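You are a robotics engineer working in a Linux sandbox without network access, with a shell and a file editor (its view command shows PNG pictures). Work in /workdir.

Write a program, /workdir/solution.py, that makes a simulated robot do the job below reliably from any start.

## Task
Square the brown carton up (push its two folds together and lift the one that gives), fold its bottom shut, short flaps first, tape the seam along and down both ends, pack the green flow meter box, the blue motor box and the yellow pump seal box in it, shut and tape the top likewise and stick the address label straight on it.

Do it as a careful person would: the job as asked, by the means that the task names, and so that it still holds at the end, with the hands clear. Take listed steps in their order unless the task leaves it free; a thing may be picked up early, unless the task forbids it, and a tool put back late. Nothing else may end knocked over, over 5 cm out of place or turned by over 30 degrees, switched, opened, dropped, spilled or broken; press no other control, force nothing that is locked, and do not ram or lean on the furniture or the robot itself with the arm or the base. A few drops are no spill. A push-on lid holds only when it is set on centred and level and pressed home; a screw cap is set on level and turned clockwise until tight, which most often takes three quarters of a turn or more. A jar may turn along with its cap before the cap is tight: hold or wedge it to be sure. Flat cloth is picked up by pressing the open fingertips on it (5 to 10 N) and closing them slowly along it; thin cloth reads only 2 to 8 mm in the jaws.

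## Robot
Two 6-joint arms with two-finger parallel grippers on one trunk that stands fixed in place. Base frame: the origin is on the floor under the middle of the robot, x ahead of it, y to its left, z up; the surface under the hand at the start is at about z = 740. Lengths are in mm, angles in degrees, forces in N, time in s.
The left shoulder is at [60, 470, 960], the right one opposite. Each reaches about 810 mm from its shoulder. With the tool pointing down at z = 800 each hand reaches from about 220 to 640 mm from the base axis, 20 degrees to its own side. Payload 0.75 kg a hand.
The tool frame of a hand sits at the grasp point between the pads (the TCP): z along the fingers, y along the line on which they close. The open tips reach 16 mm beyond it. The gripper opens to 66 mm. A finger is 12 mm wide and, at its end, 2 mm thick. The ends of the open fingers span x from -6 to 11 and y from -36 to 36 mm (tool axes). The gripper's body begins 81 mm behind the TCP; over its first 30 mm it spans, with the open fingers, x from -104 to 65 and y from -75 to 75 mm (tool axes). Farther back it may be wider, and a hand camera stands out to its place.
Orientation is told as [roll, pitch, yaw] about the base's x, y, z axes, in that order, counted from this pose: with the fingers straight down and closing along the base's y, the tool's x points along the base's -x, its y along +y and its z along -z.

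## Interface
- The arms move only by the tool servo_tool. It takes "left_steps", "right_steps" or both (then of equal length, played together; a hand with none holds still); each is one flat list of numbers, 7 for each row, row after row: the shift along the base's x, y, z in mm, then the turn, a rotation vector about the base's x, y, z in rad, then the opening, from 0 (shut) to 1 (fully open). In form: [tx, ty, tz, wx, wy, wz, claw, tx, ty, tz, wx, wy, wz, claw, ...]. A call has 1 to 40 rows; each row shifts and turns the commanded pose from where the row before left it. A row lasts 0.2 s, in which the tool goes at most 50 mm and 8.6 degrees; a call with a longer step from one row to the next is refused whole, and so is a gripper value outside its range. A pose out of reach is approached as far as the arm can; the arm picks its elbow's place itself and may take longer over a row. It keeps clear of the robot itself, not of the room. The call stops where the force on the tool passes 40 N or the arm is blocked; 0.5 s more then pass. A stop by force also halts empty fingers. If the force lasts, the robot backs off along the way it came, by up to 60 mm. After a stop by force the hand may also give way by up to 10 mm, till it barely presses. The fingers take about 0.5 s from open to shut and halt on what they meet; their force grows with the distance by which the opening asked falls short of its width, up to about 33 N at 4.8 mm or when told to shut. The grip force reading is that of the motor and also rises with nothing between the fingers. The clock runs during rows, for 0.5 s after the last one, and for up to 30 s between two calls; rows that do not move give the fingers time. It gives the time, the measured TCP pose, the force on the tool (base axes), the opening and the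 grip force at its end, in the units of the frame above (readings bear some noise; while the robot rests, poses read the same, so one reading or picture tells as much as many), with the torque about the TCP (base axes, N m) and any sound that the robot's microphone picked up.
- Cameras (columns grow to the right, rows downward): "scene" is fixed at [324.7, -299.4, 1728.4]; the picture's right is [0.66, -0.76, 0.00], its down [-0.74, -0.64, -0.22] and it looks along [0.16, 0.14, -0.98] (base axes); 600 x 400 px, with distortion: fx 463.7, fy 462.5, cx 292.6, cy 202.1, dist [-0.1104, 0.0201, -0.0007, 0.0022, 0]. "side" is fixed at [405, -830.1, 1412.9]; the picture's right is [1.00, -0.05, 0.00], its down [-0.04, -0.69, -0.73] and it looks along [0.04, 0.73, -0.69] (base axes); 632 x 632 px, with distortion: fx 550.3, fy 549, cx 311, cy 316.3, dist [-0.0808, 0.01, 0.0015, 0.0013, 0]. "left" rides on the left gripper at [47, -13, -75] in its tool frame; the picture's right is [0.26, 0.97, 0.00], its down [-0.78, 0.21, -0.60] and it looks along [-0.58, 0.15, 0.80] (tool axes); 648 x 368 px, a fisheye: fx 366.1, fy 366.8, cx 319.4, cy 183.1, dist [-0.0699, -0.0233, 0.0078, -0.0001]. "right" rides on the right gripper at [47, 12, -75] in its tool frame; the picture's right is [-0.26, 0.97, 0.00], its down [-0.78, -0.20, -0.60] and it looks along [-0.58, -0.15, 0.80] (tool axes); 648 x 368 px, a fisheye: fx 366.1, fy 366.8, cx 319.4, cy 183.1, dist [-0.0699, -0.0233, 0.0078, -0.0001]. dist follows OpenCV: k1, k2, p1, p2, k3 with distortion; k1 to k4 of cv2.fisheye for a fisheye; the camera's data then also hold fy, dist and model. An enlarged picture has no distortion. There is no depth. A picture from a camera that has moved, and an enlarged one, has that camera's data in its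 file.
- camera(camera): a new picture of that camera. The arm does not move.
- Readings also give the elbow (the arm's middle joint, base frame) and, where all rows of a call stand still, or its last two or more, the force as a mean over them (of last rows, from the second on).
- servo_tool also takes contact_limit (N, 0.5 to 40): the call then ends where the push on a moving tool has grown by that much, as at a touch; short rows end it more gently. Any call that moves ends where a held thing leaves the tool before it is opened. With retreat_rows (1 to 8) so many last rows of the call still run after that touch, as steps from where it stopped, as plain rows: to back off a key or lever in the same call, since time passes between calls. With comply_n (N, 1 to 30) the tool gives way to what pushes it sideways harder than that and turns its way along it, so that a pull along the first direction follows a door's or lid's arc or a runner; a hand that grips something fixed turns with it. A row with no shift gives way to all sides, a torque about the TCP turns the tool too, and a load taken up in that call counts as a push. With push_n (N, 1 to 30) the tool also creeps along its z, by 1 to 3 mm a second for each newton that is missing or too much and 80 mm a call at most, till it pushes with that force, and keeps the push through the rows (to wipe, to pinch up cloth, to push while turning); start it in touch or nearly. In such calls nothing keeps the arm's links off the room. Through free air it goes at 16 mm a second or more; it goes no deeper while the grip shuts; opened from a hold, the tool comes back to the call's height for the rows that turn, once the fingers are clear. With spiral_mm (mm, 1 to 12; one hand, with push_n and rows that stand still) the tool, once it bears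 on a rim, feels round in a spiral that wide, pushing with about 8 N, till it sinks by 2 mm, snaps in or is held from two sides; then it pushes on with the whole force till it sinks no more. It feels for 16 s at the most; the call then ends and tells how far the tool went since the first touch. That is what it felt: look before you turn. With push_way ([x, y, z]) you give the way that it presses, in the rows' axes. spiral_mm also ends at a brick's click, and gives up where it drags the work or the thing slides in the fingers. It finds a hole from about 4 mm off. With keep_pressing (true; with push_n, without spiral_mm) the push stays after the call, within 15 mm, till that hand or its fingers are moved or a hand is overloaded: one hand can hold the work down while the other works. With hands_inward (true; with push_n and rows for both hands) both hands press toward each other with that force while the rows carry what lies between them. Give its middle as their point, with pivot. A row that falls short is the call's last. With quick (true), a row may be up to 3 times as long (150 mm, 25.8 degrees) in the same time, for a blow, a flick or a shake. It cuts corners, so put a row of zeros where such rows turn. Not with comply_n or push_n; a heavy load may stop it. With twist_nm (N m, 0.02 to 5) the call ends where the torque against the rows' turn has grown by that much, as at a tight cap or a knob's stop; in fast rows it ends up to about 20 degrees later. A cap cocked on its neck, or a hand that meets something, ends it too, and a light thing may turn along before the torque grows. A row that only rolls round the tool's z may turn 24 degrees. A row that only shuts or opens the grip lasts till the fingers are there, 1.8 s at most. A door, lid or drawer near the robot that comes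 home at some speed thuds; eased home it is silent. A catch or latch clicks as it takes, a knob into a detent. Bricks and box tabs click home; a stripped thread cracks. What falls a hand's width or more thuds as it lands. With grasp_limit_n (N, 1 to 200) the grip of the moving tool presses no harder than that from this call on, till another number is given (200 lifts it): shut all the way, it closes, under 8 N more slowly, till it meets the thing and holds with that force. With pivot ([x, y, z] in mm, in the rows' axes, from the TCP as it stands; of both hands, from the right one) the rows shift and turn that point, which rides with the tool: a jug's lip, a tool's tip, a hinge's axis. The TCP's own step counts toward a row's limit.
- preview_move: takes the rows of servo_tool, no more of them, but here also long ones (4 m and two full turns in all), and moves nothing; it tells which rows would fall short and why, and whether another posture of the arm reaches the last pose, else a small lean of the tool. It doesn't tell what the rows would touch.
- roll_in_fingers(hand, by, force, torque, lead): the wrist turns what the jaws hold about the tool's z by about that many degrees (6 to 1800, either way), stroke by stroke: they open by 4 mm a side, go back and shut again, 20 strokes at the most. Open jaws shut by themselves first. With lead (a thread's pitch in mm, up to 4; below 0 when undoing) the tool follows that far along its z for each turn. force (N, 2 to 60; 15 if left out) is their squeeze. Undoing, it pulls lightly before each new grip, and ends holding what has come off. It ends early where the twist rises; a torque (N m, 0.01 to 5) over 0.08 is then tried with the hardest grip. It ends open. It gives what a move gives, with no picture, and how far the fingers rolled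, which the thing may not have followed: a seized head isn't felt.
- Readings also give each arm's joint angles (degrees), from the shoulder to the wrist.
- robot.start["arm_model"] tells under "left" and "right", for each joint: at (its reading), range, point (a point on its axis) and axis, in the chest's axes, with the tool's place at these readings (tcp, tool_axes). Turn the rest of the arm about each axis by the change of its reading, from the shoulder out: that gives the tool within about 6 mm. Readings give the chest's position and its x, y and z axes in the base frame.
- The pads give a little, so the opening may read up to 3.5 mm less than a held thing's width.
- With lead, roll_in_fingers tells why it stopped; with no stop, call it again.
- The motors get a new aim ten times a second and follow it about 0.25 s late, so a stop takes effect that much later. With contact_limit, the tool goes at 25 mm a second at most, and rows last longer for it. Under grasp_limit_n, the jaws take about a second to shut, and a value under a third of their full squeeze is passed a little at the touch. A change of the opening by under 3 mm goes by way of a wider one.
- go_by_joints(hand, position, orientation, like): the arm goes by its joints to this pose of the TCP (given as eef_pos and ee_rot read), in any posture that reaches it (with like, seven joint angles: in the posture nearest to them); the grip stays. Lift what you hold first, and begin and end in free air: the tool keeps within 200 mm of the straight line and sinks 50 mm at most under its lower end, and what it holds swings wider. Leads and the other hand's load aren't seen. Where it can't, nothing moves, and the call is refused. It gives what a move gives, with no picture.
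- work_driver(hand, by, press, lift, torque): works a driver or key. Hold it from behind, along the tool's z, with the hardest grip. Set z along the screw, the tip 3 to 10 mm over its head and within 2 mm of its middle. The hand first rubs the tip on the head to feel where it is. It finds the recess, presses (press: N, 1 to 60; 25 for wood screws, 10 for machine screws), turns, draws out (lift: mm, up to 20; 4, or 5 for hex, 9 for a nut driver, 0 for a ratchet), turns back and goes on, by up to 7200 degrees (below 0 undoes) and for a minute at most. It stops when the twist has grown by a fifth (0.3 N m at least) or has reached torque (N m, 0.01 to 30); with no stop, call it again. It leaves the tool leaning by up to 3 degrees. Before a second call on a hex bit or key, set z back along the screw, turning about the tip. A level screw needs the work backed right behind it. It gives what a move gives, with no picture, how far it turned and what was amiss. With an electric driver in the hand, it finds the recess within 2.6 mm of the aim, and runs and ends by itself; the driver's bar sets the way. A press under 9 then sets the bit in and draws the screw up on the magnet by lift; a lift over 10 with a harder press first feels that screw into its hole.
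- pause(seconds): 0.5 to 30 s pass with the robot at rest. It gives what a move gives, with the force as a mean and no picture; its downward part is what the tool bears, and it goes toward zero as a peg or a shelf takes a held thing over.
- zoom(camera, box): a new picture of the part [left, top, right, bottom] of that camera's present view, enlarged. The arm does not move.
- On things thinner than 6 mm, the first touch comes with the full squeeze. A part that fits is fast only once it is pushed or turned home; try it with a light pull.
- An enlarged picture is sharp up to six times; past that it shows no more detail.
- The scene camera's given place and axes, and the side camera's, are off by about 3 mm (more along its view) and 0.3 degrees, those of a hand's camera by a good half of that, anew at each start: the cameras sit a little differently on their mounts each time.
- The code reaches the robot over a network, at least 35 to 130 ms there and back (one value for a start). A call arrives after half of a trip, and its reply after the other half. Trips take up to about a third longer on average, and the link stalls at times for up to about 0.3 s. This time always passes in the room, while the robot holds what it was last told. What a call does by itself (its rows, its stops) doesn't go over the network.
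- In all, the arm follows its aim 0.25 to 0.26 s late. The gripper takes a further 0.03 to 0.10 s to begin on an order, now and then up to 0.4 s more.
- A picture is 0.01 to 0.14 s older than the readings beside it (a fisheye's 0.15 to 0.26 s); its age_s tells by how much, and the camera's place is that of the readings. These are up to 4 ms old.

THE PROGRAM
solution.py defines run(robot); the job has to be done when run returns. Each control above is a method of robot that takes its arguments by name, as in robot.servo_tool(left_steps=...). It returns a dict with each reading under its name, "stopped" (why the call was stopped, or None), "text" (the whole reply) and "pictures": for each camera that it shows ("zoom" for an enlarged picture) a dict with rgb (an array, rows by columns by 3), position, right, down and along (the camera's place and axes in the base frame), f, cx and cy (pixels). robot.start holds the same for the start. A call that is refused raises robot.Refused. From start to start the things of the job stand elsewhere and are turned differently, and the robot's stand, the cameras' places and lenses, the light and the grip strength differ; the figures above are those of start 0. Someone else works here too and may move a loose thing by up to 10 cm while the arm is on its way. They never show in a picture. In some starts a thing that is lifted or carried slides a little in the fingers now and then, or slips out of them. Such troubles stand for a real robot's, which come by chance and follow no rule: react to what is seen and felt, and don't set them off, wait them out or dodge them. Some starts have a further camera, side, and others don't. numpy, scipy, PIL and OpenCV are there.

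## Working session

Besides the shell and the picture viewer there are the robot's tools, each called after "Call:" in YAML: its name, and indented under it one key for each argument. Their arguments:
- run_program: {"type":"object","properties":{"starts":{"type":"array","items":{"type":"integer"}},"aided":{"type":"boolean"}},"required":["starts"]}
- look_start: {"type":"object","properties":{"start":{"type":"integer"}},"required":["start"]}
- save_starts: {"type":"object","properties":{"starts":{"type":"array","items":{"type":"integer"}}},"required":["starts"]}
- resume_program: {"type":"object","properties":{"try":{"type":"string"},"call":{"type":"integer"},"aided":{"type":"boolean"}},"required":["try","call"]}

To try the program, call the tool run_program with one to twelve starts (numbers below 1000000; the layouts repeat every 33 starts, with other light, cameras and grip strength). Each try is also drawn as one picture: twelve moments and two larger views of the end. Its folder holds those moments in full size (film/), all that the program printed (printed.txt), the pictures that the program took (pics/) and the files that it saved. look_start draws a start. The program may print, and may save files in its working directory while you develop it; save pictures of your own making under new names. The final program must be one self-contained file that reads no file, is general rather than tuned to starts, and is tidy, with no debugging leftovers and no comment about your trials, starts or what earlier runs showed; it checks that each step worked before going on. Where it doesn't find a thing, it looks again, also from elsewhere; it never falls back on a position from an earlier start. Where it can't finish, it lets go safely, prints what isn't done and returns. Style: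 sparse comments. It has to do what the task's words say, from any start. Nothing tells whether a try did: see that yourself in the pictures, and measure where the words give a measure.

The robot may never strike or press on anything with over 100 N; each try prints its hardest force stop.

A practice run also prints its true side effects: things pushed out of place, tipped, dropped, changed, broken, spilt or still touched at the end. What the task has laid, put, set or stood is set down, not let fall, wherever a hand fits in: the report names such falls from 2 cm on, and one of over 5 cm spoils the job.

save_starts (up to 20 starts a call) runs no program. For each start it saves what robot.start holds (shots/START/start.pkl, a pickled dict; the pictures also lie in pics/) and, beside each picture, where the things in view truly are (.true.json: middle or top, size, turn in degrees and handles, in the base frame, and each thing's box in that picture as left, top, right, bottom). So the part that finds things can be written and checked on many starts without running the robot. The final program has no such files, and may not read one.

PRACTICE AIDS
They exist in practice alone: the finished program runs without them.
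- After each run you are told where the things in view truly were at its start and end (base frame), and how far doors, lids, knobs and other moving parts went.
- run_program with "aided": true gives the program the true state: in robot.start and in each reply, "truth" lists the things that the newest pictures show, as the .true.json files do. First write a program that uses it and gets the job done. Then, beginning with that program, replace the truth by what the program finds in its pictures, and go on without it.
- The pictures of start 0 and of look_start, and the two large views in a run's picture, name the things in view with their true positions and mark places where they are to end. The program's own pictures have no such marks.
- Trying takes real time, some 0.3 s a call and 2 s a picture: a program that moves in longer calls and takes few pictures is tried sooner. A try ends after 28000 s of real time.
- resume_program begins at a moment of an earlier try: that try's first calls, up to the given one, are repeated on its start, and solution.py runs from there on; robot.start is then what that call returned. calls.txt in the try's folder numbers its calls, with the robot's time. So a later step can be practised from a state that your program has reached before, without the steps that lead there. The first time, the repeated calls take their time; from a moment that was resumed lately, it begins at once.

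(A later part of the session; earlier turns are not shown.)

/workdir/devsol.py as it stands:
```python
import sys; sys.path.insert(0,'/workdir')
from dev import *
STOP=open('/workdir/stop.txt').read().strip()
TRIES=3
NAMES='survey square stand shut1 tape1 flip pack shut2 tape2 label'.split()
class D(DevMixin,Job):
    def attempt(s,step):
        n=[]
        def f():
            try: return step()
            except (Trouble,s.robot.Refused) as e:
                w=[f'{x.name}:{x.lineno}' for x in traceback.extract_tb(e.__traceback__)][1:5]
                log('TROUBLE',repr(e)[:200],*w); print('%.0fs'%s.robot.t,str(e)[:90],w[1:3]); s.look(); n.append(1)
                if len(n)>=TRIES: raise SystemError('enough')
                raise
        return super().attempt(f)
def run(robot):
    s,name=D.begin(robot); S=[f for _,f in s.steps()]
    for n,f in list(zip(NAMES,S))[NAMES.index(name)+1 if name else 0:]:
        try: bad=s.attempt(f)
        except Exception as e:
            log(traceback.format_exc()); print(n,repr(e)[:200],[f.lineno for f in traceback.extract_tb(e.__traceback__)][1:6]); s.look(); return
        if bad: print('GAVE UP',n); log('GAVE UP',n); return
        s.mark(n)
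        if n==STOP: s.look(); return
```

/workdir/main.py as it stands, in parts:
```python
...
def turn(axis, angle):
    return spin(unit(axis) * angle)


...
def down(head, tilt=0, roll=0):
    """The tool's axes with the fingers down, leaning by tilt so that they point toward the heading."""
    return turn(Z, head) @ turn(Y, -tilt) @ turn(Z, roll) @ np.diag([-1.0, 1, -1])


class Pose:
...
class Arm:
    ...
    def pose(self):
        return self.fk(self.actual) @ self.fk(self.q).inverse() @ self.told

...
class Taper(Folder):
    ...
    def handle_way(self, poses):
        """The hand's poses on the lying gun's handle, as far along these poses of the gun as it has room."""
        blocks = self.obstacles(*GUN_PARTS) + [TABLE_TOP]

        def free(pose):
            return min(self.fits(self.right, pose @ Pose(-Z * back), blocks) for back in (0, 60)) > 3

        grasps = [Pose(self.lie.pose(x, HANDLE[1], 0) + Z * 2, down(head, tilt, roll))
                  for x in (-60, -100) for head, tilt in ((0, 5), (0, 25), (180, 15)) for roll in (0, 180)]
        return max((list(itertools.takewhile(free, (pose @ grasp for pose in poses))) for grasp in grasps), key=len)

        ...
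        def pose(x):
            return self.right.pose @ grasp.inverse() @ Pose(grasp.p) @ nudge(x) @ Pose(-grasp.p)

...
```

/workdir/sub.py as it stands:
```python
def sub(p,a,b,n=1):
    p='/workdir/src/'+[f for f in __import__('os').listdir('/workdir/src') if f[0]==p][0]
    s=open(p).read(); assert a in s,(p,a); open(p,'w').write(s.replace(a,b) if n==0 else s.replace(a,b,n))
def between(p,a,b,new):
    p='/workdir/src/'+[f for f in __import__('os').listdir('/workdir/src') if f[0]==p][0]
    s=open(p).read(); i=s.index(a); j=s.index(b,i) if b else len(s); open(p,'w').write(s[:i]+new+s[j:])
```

```bash
cd /workdir; ./py - <<'EOF'
from sub import *
sub('i','''        grasps = [Pose(self.lie.pose(x, HANDLE[1], 0) + Z * 2, down(head, tilt, roll))
                  for x in (-60, -100) for head, tilt in ((0, 5), (0, 25), (180, 15)) for roll in (0, 180)]
''','''        grasps = [Pose(self.lie.pose(x, HANDLE[1], 0) + Z * 2, turn(X, aslant) @ down(0, tilt, roll))
                  for aslant in (0, 14, -14) for x, tilts in ((-60, (5, 25, -15, -30)), (-100, (5, 25, -15, -30, -45)))
                  for tilt in tilts for roll in (0, 180)]
''')
EOF
./mk; ls runs | grep -E "^08[0-3]" | tr '\n' ' '; echo; for r in runs/08[023]_*; do k=${r##*start}; grep -q "MARK label" $r/log.txt && echo -n "$((k%33)) "; done; echo; cat src/g_flat.py src/h_flaps.py
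```

```text
080_start0 080_start13 080_start17 080_start2 080_start20 080_start23 080_start28 080_start30 080_start4 080_start6 080_start8 080_start9 081_start1 081_start10 081_start11 081_start12 081_start14 081_start15 081_start16 081_start18 081_start19 081_start3 081_start5 081_start7 082_start16 082_start21 082_start22 082_start24 082_start25 082_start26 082_start27 082_start29 082_start3 082_start31 082_start32 082_start7 083_start102 083_start104 083_start109 083_start110 083_start113 083_start117 083_start118 083_start120 083_start123 083_start127 083_start129 083_start130 
0 13 17 2 20 23 6 8 9 16 22 25 26 27 29 31 32 7 3 10 11 14 18 21 24 30 31 

# ---------------------------------------------------------------- squaring the carton up

MIDDLE = Pose((SHORT, 0, 0))     # of the flat carton, from the middle of the wall that it lies on
NEARER = -25                     # where along the folds the fingers touch
SEAM = -30                       # the seam's heading while the carton is worked on


def lying_block(base, angle=0, margin=0, height=None):
    run, rise = 2 * SHORT * cos(angle), 2 * SHORT * sin(angle) + 2 * CARD
    return Block(base @ Pose((run / 2, 0, rise / 2)),
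                 (2 * (LONG + CARD + margin) + abs(run), 2 * (LONG_HINGE + FLAP + margin), height or rise))


def left_fold(base, gap=0, up=0, force=NONE):
    """The edge of the shut fingertips against the lower layer."""
    return tips(base(-LONG - 1.5 - gap, NEARER, 1.3 + up), down(base.yaw, 40, 90), 0, force)


def right_fold(base, angle, gap=0, up=0, force=NONE):
    """The corner of the shut fingertips between the layers."""
    point = base(LONG + 2 * SHORT * cos(angle) + 5.4 + gap, NEARER, 2 * SHORT * sin(angle) + 0.9 + up)
    return tips(point, down(base.yaw + 180, 26), 0, force)


def cradle(base, angle, gap=0, up=0, push=0, press=0):
    """One open finger lies on the upper wall, the other hooks behind the rising fold."""
    height = 2 * SHORT * sin(angle) - 11
    along = 2 * SHORT * cos(angle) - 4
    if angle > 60:
        along = max(along, ((height - CARD) * cos(angle) + CARD) / sin(angle))
    R = down(base.yaw + 180, 16, -90)
    return tips(base(LONG + along + gap, NEARER, height + up) + R[:, 1] * JAW / 2, R, JAW, -base.u * push - Z * press)


def flap_pinch(pose, angle, out=0, pitch=6):
    """At the bottom flap of the lying carton's upper wall."""
    hinge = pose(SHORT * cos(angle), SHORT * sin(angle) + CARD / 2, LONG_HINGE + 45 + out)
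    return Pose(hinge, turn(pose.u, -pitch) @ pose.R @ down(180))


class Opener(Packer):
    def see_lying(self, *angles):
        def finder(views):
            spread = (20, 20, 6, 12 if max(angles) > FLAT else 0.5)
            found = best_fit(views, lying_model, [(*self.base.p[:2], self.base.yaw, a) for a in angles], spread)
            if found.share < 0.6 and max(angles) > FLAT:
                guesses = [(x - SHORT * cos(a) * cos(yaw), y - SHORT * cos(a) * sin(yaw), yaw, a) for a in angles
                           for x, y, yaw in brown_places(views, TABLE + SHORT * sin(a), self.base.yaw) if yaw < -40]
                found = best_fit(views, lying_model, guesses + [found.x], spread, spans=(50, 40, 30, 20, 12, 7, 4))
            if found.share > 0.6 and found.length > 350:
                return found.x
            return find_flat(views) if min(angles) <= FLAT else None

        x, y, yaw, self.angle = self.search(finder, self.base.p, "the carton")
        self.base = level(x, y, TABLE, yaw)
        self.things["carton"] = lying_block(self.base, self.angle)

    def approach_lying(self, **aims):
        """Takes the hands to the lying carton, and makes sure that it is still there."""
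        self.travel(**aims)
        found = fit(self.look(), lying_model, (*self.base.p[:2], self.base.yaw, self.angle), (20, 20, 6, 1))
        if found.length > 200 and (found.share < 0.5 or norm(found.x[:2] - self.base.p[:2]) > 12):
            raise Trouble("the carton has moved")

    def fixtures(self):
        return self.obstacles("carton", *BOXES)

    def flat_room(self, base):
        block = lying_block(base, height=150)
        return min(block.gap(thing.points()) for thing in self.fixtures()[2:])

    def unease(self, base):
        """How badly the flat carton lies for being opened."""
        blocks = self.fixtures()
        leaning = Block(base @ Pose((-LONG - 35, 0, 60)), (70, 2 * (LONG_HINGE + FLAP), 120))
        gaps = [self.flat_room(base), leaning.gap(self.things["label"].points()) / 2 + 14,
                self.fits(self.left, left_fold(base, -14).pose, blocks, 0),
                self.fits(self.left, left_fold(base, 14).pose, blocks, 0),
                self.fits(self.right, right_fold(base, FLAT, 12).pose, blocks, 0),
                self.fits(self.right, cradle(base, 16, 25).pose, blocks),
                self.fits(self.right, flap_pinch(lying(base, 90), 90), blocks, 0)]
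        away = norm((base.p[:2] - (420, -150)) * (1, 0.5)) + 3 * abs(base.yaw + 90)
        return away + 10 * sum(max(0, 14 - gap) for gap in gaps)

    def work_block(self, work=None):
        return Block((work or self.work) @ Pose((0, 0, 92)), (2 * LONG + 15, 2 * SHORT + 90, 184))

    def work_zone(self, work):
        return Block(work @ Pose((15, 5, 0)), (330, 260, 300))

    def crowding(self, work):
        """How badly the standing carton would be placed here."""
        blocks, hands = self.fixtures(), squeeze(work + Z * TOP, 184, 2 * PIVOT, gap=25)
        gaps = [self.work_zone(work).gap(block.points()) + 14 for block in blocks[2:]]
        gaps += [self.fits(arm, hands[arm.hand].pose, blocks, hands[arm.hand].width) for arm in self.both]
        return norm(work.p[:2] - (400, -120)) + 5 * sum(max(0, 14 - gap) for gap in gaps)

    def choose_places(self):
        places = [level(x, y, TABLE, yaw) for x in range(390, 451, 15) for y in range(-210, 11, 15)
                  for yaw in (-100, -90, -80)]
        self.opening_place = min(places, key=self.unease)
        if self.unease(self.base) < self.unease(self.opening_place) + 35:
            self.opening_place = self.base
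        self.work = min((level(x, y, TABLE, SEAM) for x in (385, 400, 415) for y in (-130, -120, -105)),
                        key=self.crowding)

    def drag_path(self):
        """Poses of the flat carton on its way to where it is opened: shifted, turned, shifted."""
        start, end = self.base @ MIDDLE, self.opening_place @ MIDDLE
        need = min(10, self.flat_room(self.base) - 1, self.flat_room(self.opening_place) - 1)
        paths = [[start, end]] + [[start, level(x, y, TABLE, start.yaw), level(x, y, TABLE, end.yaw), end]
                                  for x in range(340, 461, 30) for y in range(-300, -89, 30)]

        def steps(path):
            poses = path[:1]
            for a, b in zip(path, path[1:]):
                n = int(max(norm(b.p - a.p) / 25, abs(wrap(b.yaw - a.yaw)) / 8)) + 1
                poses += [a.toward(b, t) for t in np.arange(1, n + 1) / n]
            return [pose @ MIDDLE.inverse() for pose in poses]

        def cost(path):
            length = sum(norm(b.p - a.p) for a, b in zip(path, path[1:]))
            return length + 20 * max(0, need - min(map(self.flat_room, steps(path))))

        return steps(min(paths, key=cost))

    def zones(self):
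        place = self.opening_place
        return [lying_block(base, 0, 18, 300) for base in self.drag_path()] + [
            Block(place @ Pose((-LONG - 80, NEARER, 0)), (160, 100, 300)), self.work_zone(self.work),
            Block(place, (300, 310, 300))]

    def drag(self):
        """Two hands turn and shift the flat carton. Where the left does not reach it, the right shifts it alone."""
        def on(arm, spot, width):
            return self.pressing(arm, [base(*spot, 10) for base in path], width, "carton")

        was, path = self.base, self.drag_path()
        ways = dict(left=max((on(self.left, (-75, v), 0) for v in (0, 50, -50, 100, -100)), key=len),
                    right=on(self.right, (205, 0), 0))
        if min(map(len, ways.values())) < min(3, len(path)):
            shift = (self.opening_place @ MIDDLE).p - (was @ MIDDLE).p
            path = [was + shift * t for t in np.linspace(0, 1, 9)]
            path = list(itertools.takewhile(lambda base: self.flat_room(base) > min(5, self.flat_room(was) - 6), path))
            ways = dict(right=on(self.right, (SHORT, 0), JAW))
        count = min(map(len, ways.values()))
        if count < 2:
            raise Trouble("no hand can shift the flat carton")
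        self.approach_lying(**{hand: Aim(way[0].pose + Z * 40, way[0].width) for hand, way in ways.items()})
        self.slide({hand: way[:count] for hand, way in ways.items()}, 7)
        self.base = path[count - 1]

    def line_up(self):
        for _ in range(6):
            self.choose_places()
            self.clear_space(self.zones())
            if self.opening_place is self.base:
                return
            self.drag()
            self.things["carton"] = lying_block(self.base, FLAT)
            self.rest()
            self.see_lying(FLAT)
        if self.unease(self.base) > 250:
            raise Trouble("the flat carton does not come to where it can be opened")

    def pop(self, rise, force):
        """Pushes the two folds together and lifts the right one. False if the carton does not open."""
        base, (left, right) = self.base, self.both
        self.approach_lying(left=left_fold(base, 12, 35), right=right_fold(base, FLAT, 10, 30))
        self.glide(left_fold(base, 9, 12), right_fold(base, FLAT, 7, 5), within=2.5)
        self.move(left_fold(base, 9, 0, -Z * 5), right_fold(base, 0, 7, 1.7, -Z * 4), speed=40)
        rise += right.pose.p[2] - right.goal.p[2]
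        aim = right_fold(base, FLAT, 5, rise)
        for _ in range(5):
            self.fly(right, aim, speed=40)
            if abs(right.pose.p[2] - aim.pose.p[2]) < 1:
                break
        base = base - base.u * 9

        def both(angle, push):
            line = unit(right_fold(base, angle).pose.p - left_fold(base).pose.p)
            return dict(left=left_fold(base, 0, 0, line * push - Z * 5), right=right_fold(base, angle, 0, rise, -line * push))

        self.go(right, [both(FLAT, 0)["right"], both(FLAT, 3)["right"]], speed=30)
        self.move(**series([both(FLAT, 5), both(FLAT, 8), both(FLAT + 1, 11), both(FLAT + 2, force)]), speed=30)
        span = norm(right.tip - left.tip)
        self.move(**series([both(angle, force) for angle in (7, 12, 20, 30)]), speed=50)
        gives = norm(right.tip - left.tip) < span - 6
        self.move(**series([both(*step) for step in ((42, 10), (55, 8), (42, 5), (30, 3)) * gives + ((20, 2),)]), speed=80)
        self.move(left_fold(base, 0, 0, -Z * 4), [right_fold(base, 12, 8), right_fold(base, 12, 22, 8)], speed=80)
        self.fly(right, right_fold(base, 14, 22, 75))
        self.base = base
        self.see_lying(FLAT, 18)
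        return self.angle > 9

    def overbend(self):
        """Leans the walls over as far as they go and holds them there, so that they spring back to square."""
        base, angle = self.base, self.angle
        steps = [a for a in (40, 60, 75, 88) if a > angle + 8]
        if angle < 70 and norm(self.left.tip - left_fold(base).pose(0, 0, TIP)) > 20:
            self.send(self.left, left_fold(base, 12, 35))
            self.fly(self.left, left_fold(base, 6, 8), within=3)
        self.approach_lying(right=cradle(base, angle, 14, 50))
        if angle < 70:
            self.go(self.left, left_fold(base, 0, 0, base.u * 2 - Z * 5))
        self.fly(self.right, cradle(base, angle, 14, 8), within=3)
        self.go(self.right, [cradle(base, angle, 10), cradle(base, angle, 0, 0, 2, 2)], speed=50)
        for a in steps:
            self.go(self.right, cradle(base, a, 0, 0, 3, np.interp(a, (40, 88), (2, 9))), speed=60)
        if angle < 70:
            away = left_fold(base, 40, 60)
            self.fly(self.left, [away, Aim(away.pose - base.u * 80 + Z * 100)])
        for a in (100, 115, 128, 136):
            self.go(self.right, cradle(base, a, 0, 0, 4, 12), speed=50)
        self.wait(12)
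        self.go(self.right, [cradle(base, a, 0, 0, 0, f) for a, f in ((120, 8), (105, 6), (92, 3))], speed=70)
        self.fly(self.right, [cradle(base, 84, 4), cradle(base, 84, 10, 60)], speed=70)
        self.angle = 86
        self.things["carton"] = lying_block(base, self.angle)
        self.rest()
        self.see_lying(86, 60, 20)

    def square_up(self):
        self.see_lying(FLAT, 18, 60, 86)
        for rise, force in ((-1.5, 15), (-3.5, 19), (0, 19), (-2.5, 21)) if self.angle < 9 else ():
            self.see_lying(FLAT)
            self.line_up()
            if self.pop(rise, force):
                break
            self.glide(left_fold(self.base, 20, 60))
            self.rest()
        for _ in range(3):
            if 9 < self.angle < 83:
                self.overbend()
        if self.angle < 78:
            raise Trouble("the carton does not open and stay square")

    def lift_by_flap(self):
        """Takes the lying carton by a bottom flap and stands it on its open top flaps."""
        arm, start = self.right, lying(self.base, self.angle)
        pinch = flap_pinch(start, self.angle)
        self.approach_lying(right=Aim(flap_pinch(start, self.angle, 62, 18) + Z * 6, 40))
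        self.fly(arm, Aim(flap_pinch(start, self.angle, 58, 16)), within=3)
        self.go(arm, Aim(pinch), speed=80)
        if not 0.5 < self.grip(arm, 0) < 7:
            self.grip(arm, 40)
            raise Trouble("the right hand missed the carton's flap")
        self.held[arm] = "carton", None
        self.stand(self.work + Z * (LONG_HINGE + FLAP), (0, 0, 0, 0))
        grasp = start.inverse() @ flap_pinch(start, self.angle, 0, 0)
        end = self.work @ level(0, 0, LONG_HINGE + FLAP, 180)
        corners, swing = carton().reshape(-1, 3), wrap(end.yaw - start.yaw + 90) - 90
        aims = []
        for pitch, share in ((0, 0), (15, 0.02), (30, 0.06), (50, 0.14), (70, 0.24), (90, 0.4), (90, 0.7), (90, 1)):
            R = turn(Z, swing * share) @ self.base.R @ turn(X, 90 - pitch)
            x, y, _ = start.p + (end.p - start.p) * min(1, share * 1.5)
            aims.append(Aim(Pose((x, y, TABLE + 28 - (corners @ R[2]).min()), R) @ grasp))
        self.fly(arm, aims, speed=110)
        self.go(arm, Aim(end @ grasp, None, -Z * 2), speed=50)
        self.release(arm, 30)
        self.fly(arm, [Aim(end @ grasp + Z * 5), Aim(end @ grasp + Z * 85)], speed=100)

# ---------------------------------------------------------------- the flaps

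PIVOT = 23.0     # the carton is turned over about a line this far below the middle of its walls


def short_flap(box, side, angle, force=0, gap=0, up=0):
    """Shut fingertips on the near (side -1) or far (side 1) short flap."""
    inward, reach = -box.u * side, np.interp(angle, (0, 90, 140), (64, 56, 38))
    lean = np.interp(angle, (0, 60, 110), (-5, 5, 15)) if side > 0 else np.interp(angle, (90, 120), (25, 15))
    normal = Z * sin(angle) - inward * cos(angle)
    point = box(LONG * side, 12 * side, SHORT_HINGE + up) + (inward * sin(angle) + Z * cos(angle)) * reach
    return tips(point + normal * (CARD + 2 + gap), turn(np.cross(inward, Z), lean) @ down(box.yaw + 90 * side, 14), 0,
                -normal * force)


def over_shorts(box, up, force=0):
    return tips(box(0, -23, SHORT_HINGE + up), down(box.yaw + 79, 8), JAW, -Z * force)


def flap_edge(box, side, angle, push=0, press=0, up=0, back=0):
    """The slanted side of level fingers on the edge of the left (side 1) or right (side -1) long flap."""
    R = down(box.yaw + (-56 if side > 0 else 116), np.interp(angle, (0, 45, 62), (98, 88, 78)))
    point = box(-36 * side, (SHORT + back - FLAP * sin(angle)) * side, LONG_HINGE + FLAP * cos(angle) + CARD * sin(angle) + up)
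    return tips(point + R @ (-14, 0, 25), R, 0, -box.v * side * push - Z * press)


def long_flap(box, side, angle, push=0, press=0, gap=0, up=0, along=28):
    """Shut fingertips on the face of a long flap."""
    normal = box.v * side * cos(angle) + Z * sin(angle)
    point = box(-along * side, (SHORT - 62 * sin(angle)) * side, LONG_HINGE + 62 * cos(angle) + up) + normal * (CARD + 4 + gap)
    R = down(box.yaw - 56, 47) if side > 0 else down(box.yaw + 95, 36)
    return tips(point, R, 0, -box.v * side * push - Z * press)


def on_longs(where, box, *step, **place):
    return dict(left=where(box, 1, *step, **place), right=where(box, -1, *step, **place))


def over_seam(box, up=0, width=None, force=0, aside=0):
    """A fingertip on either long flap."""
    return tips(box(-45, aside - 4, LONG_HINGE + CARD + 4 + up), down(box.yaw - 27, 42), width, -Z * force)


def beside_seam(box, up=0, force=0, aside=0):
    return tips(box(5, 52 + aside, LONG_HINGE + CARD + 4 + up), down(box.yaw - 66, 50), 20, -Z * force)


def inside_flap(box, side, angle, push=0, press=0, gap=0, up=0):
    """Shut fingers against the inner side of a long flap's edge."""
    R = down(box.yaw - 48, 42 + angle / 5) if side > 0 else down(box.yaw + 85, 30 + angle / 10)
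    point = box(0, (SHORT + FLAP * sin(angle) - 13 - gap) * side, LONG_HINGE + FLAP * cos(angle) + up)
    return tips(point + R[:, 2] * 20, R, 0, box.v * side * push - Z * press)


def squeeze(box, angle, up, force=0, gap=0):
    """Both hands on the long walls: the left's shut tips are a pivot, the right's open ones turn the carton."""
    roll, middle = turn(box.v, 25 - angle), box(0, 0, up - PIVOT)
    R = turn(roll @ box.u, -25 * cos(angle)) @ roll @ axes(box.v, box.u)
    return dict(left=tips(middle + box.v * (SHORT + CARD + 4 + gap), down(box.yaw - 60, 50), 0, -box.v * force),
                right=tips(middle - box.v * (SHORT + CARD + 2 + gap), R, JAW, box.v * force))


class Folder(Opener):
    def stand(self, pose, flaps):
        self.carton, self.flaps = pose, tuple(flaps)
        points = pose.local(pose.world(carton(0, flaps, (None,) * 4).reshape(-1, 3)))
        low, high = np.r_[points.min(0)[:2], TABLE - pose.p[2]], points.max(0)
        body = Block(pose @ Pose(Z * (low[2] + LONG_HINGE) / 2), (2 * END, 2 * (SHORT + CARD), LONG_HINGE - low[2]))
        self.things["carton"] = Cluster(pose @ Pose((low + high) / 2), high - low, panels(pose, flaps, True)[1::2] + [body])

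    def fit_carton(self, views):
        """The best fit of the standing carton: where and as it was, else with other flaps, else in another place."""
        lower, height = ((90,) * 4, TABLE + TOP) if self.upright else ((0,) * 4, TABLE + LONG_HINGE + FLAP)

        def model(x):
            return [(level(x[0], x[1], height, x[2]).world(carton(x[3], x[4:], lower)), "brown")]

        def fitted(guess):
            return fit(views, model, guess, (20, 20, 8, 2, 4, 4, 4, 4), (40, 28, 18, 12, 7, 4, 4))

        def better(old, guesses):
            new = max(map(fitted, guesses), key=lambda f: f.share, default=old)
            return new if new.share > old.share + 0.03 else old

        found = fitted((*self.carton.p[:2], self.carton.yaw, self.shear, *self.flaps))
        if found.share < 0.6:
            places = brown_places(views, height + 40, self.carton.yaw)
            found = better(found, [(*place, self.shear, *self.flaps) for place in places])
        rests = (-28, 0) if self.upright else (0, 30, 52)
        for flaps in ([4, 6], [4], [6], [5], [7]):
            pushed = ("short" if flaps[0] % 2 else "long") in self.pushed
            if found.share < 0.82 and (pushed or self.upright) and all(self.outlined(i - 4) for i in flaps):
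                angles = (0, 80) if flaps[0] % 2 else rests
                found = better(found, [np.where(np.isin(range(8), flaps), angle, found.x) for angle in angles])
        return found, level(*found.x[:2], height, wrap(found.x[2] - SEAM, 180) + SEAM)

    def outlined(self, flap):
        """Whether the carton's outline tells this flap's angle. Over the carton's own bottom it doesn't."""
        return flap % 2 == 0 and self.flaps[flap] < 16 if self.upright else min(self.flaps) < 88

    def uncovered(self, flap, views):
        """Whether a box shows where the flap should lie over it."""
        a, b, _, c = self.carton.world(carton(0, self.flaps, (None,) * 4)[2 * flap + 1])
        points = grid(np.arange(12, norm(b - a) - 12, 4), np.arange(8, FLAP - 12, 4), 1) @ vec(unit(b - a), unit(c - a), a)
        return (np.fmax.reduce([view.at(colour, points) for view in views for colour in BOXES]) > 0.5).sum() > 24

    def see_carton(self):
        def finder(views):
            found, pose = self.fit_carton(views)
            return (found.x, pose, views) if found.share > 0.62 and found.length > 300 else None

        x, pose, views = self.search(finder, self.carton.p, "the carton")
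        flaps = [x[4 + i] if self.outlined(i) else self.flaps[i] for i in range(4)]
        self.shear = x[3]
        self.stand(pose, np.roll(flaps, 2 * (abs(wrap(pose.yaw - x[2])) > 90)))
        if self.upright:
            self.stand(pose, [0 if 25 < angle < 88 and self.uncovered(i, self.steepest(views)) else angle
                              for i, angle in enumerate(self.flaps)])

    def stand_up(self):
        for _ in range(4):
            self.rest()
            if self.carton is not None:
                if self.fit_carton(self.look())[0].share > 0.66:
                    return
                self.carton = None
            self.square_up()
            self.lift_by_flap()
        raise Trouble("the carton does not stand")

    def approach(self, **aims):
        """Takes the hands to the carton, and makes sure that it is still there."""
        self.travel(**aims)
        found, pose = self.fit_carton(self.look())
        if found.length > 200 and (found.share < 0.5 or norm(pose.p - self.carton.p) > 14):
            raise Trouble("the carton has moved")

    def settle(self):
        """Looks at the carton with the hands at rest, and takes it to the work place if it has strayed."""
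        for _ in range(3):
            self.rest()
            self.see_carton()
            box, up = self.carton, 2 * PIVOT * self.upright
            goal = Pose((*self.work.p[:2], box.p[2]), self.work.R)
            if norm(box.p - goal.p) < 22 and abs(box.yaw - goal.yaw) < 9:
                return
            self.approach(**squeeze(box, 184, up + 40, gap=60))
            self.glide(**squeeze(box, 184, up, gap=14), within=3)
            self.move(**series([squeeze(box, 184, up), squeeze(box, 184, up, 11)]), speed=40)
            lift = 4 if self.upright else 18
            self.move(**series([squeeze(box.toward(goal, t), 184, up + lift, 11) for t in np.linspace(0, 1, 4)]), speed=35)
            self.move(**series([squeeze(goal, 184, up - 2, 11), squeeze(goal, 184, up)]), speed=40)
            self.glide(**series([squeeze(goal, 184, up, gap=15), squeeze(goal, 184, up + 30, gap=45)]), speed=80)
            self.stand(goal, self.flaps)
        raise Trouble("the carton does not stay at the work place")

    def fold_shorts(self):
        box, last = self.carton, 128 if self.upright else 140

        def both(angle, force=0, **place):
            return dict(left=short_flap(box, -1, angle, force, **place), right=short_flap(box, 1, angle, force, **place))

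        self.approach(**both(0, gap=25, up=60))
        self.glide(**both(0, gap=18), within=3)
        self.pushed.add("short")
        for angle, force in ((0, 1.5), (15, 4), (35, 4.5), (60, 4.5), (90, 5), (115, 6), (last, 7)):
            self.move(**both(angle, force), speed=70)
        self.wait(6)
        self.move(**series([both(115, 2), both(90, gap=30)]), speed=100)
        self.glide(**both(90, gap=115))
        self.stand(box, (self.flaps[0], 80, self.flaps[2], 80))

    def crease_longs(self):
        """Bends the long flaps in by their edges, the first while the right hand holds the short ones down."""
        box, (left, right) = self.carton, self.both
        steps = ((0, 0, 1), (8, 2.5, 4), (18, 2.5, 4), (30, 2, 4), (42, 2, 4), (52, 1.5, 4.5), (62, 1, 4.5))
        self.approach(left=flap_edge(box, 1, 0, up=50, back=30))
        self.send(right, over_shorts(box, 115))
        self.glide(flap_edge(box, 1, 0, up=15), over_shorts(box, 40), within=3)
        self.pushed.add("long")
        self.go(right, over_shorts(box, -1, 3), speed=60)
        for step in steps[:5]:
            self.go(left, flap_edge(box, 1, *step), speed=60)
        self.fly(right, [Aim(over_shorts(box, 115).pose - box.v * 10), Aim(over_shorts(box, 130).pose - box.v * 80)])
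        for step in steps[5:]:
            self.go(left, flap_edge(box, 1, *step), speed=60)
        self.stand(box, (32, 86, *self.flaps[2:]))
        self.fly(right, [flap_edge(box, -1, 0, up=50, back=20), flap_edge(box, -1, 0, up=15)], within=3)
        for step in steps:
            self.go(right, flap_edge(box, -1, *step), speed=60)
        self.wait(2)
        self.glide(**series([on_longs(flap_edge, box, 38, up=5), on_longs(flap_edge, box, 28, up=22, back=10),
                             on_longs(long_flap, box, 30, gap=35, up=25)]), speed=100)
        self.stand(box, (32, 86, 32, 86))

    def press_longs(self):
        box = self.carton
        self.glide(**on_longs(long_flap, box, 32, gap=15), within=3)
        for step in ((32, 1, 1), (44, 1.5, 2), (56, 2, 4), (68, 1.5, 6), (80, 1, 6.5), (90, 0, 7.5)):
            self.move(**on_longs(long_flap, box, *step), speed=60)
        self.wait(3)
        self.glide(**series([on_longs(long_flap, box, 65), on_longs(long_flap, box, 45, gap=25),
                             on_longs(long_flap, box, 30, gap=45, up=20)]), speed=90)
        self.stand(box, (52, 86, 52, 86))

    def shut(self):
        """Folds the short flaps, then the long ones, from whatever state they are in."""
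        for _ in range(7):
            self.settle()
            longs, shorts = self.flaps[::2], self.flaps[1::2]
            if min(longs) > 42 and (min(shorts) > 50 or not self.upright):
                return
            if min(longs) < -14:
                self.unsplay()
            elif min(shorts) < 50 and max(longs) < 16:
                self.fold_shorts()
            elif min(shorts) < 50 and self.upright:
                break
            elif min(longs) < 20:
                self.crease_longs()
                self.press_longs()
            else:
                self.approach(**on_longs(long_flap, self.carton, 30, gap=45, up=25))
                self.press_longs()
        raise Trouble("the flaps do not stay folded")

    def roll_over(self):
        box, drop = self.carton, FLAP - CARD - 2 * PIVOT
        self.approach(**squeeze(box, 0, 40, gap=60))
        self.glide(**squeeze(box, 0, 0, gap=14), within=3)
        self.move(**series([squeeze(box, 0, 0), squeeze(box, 0, 0, 12)]), speed=40)
        for angle, up in ((0, 25), (10, 50), (45, 66), (90, 66), (135, 58), (170, 28), (184, -8), (184, -drop - 2)):
            self.move(**squeeze(box, angle, up, 12), speed=45, rate=33)
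        self.move(**squeeze(box, 184, -drop))
        self.glide(**series([squeeze(box, 184, -drop, gap=15), squeeze(box, 184, 0, gap=45)]), speed=80)
        self.shear = -self.shear
        self.stand(box + Z * (CARD - FLAP), (0, 0, 0, 0))

    def splay(self):
        """Bends the long flaps outward, so that a hand fits between them."""
        box = self.carton

        def both(*step, **place):
            return on_longs(inside_flap, box, *step, **place)

        self.approach(**both(0, gap=10, up=55))
        self.glide(**both(0, gap=12), within=3)
        for step in ((0, 1, 0), (12, 4, 2), (28, 4, 3), (44, 3, 3), (52, 2.5, 3)):
            self.move(**both(*step), speed=60)
        self.glide(**series([both(28, gap=10), both(20, gap=10, up=60)]), speed=100)
        self.stand(box, (-28, 0, -28, 0))

    def unsplay(self):
        box = self.carton

        def both(*step, **place):
            return on_longs(long_flap, box, *step, along=0, **place)

        start = min(self.flaps[0], self.flaps[2])
        self.approach(**both(start, gap=45, up=20))
        self.glide(**both(start, gap=18), within=3)
        for step in ((start, 1), (-10, 3), (10, 3.5, 1)):
            self.move(**both(*step), speed=60)
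        self.glide(**series([both(-5, gap=15), both(-5, gap=40, up=40)]), speed=100)
        self.stand(box, (0, 0, 0, 0))
```

```bash
cd /workdir; echo label > stop.txt; cp devsol.py solution.py; cp main.py main_087.py
```

```text
(no output)
```

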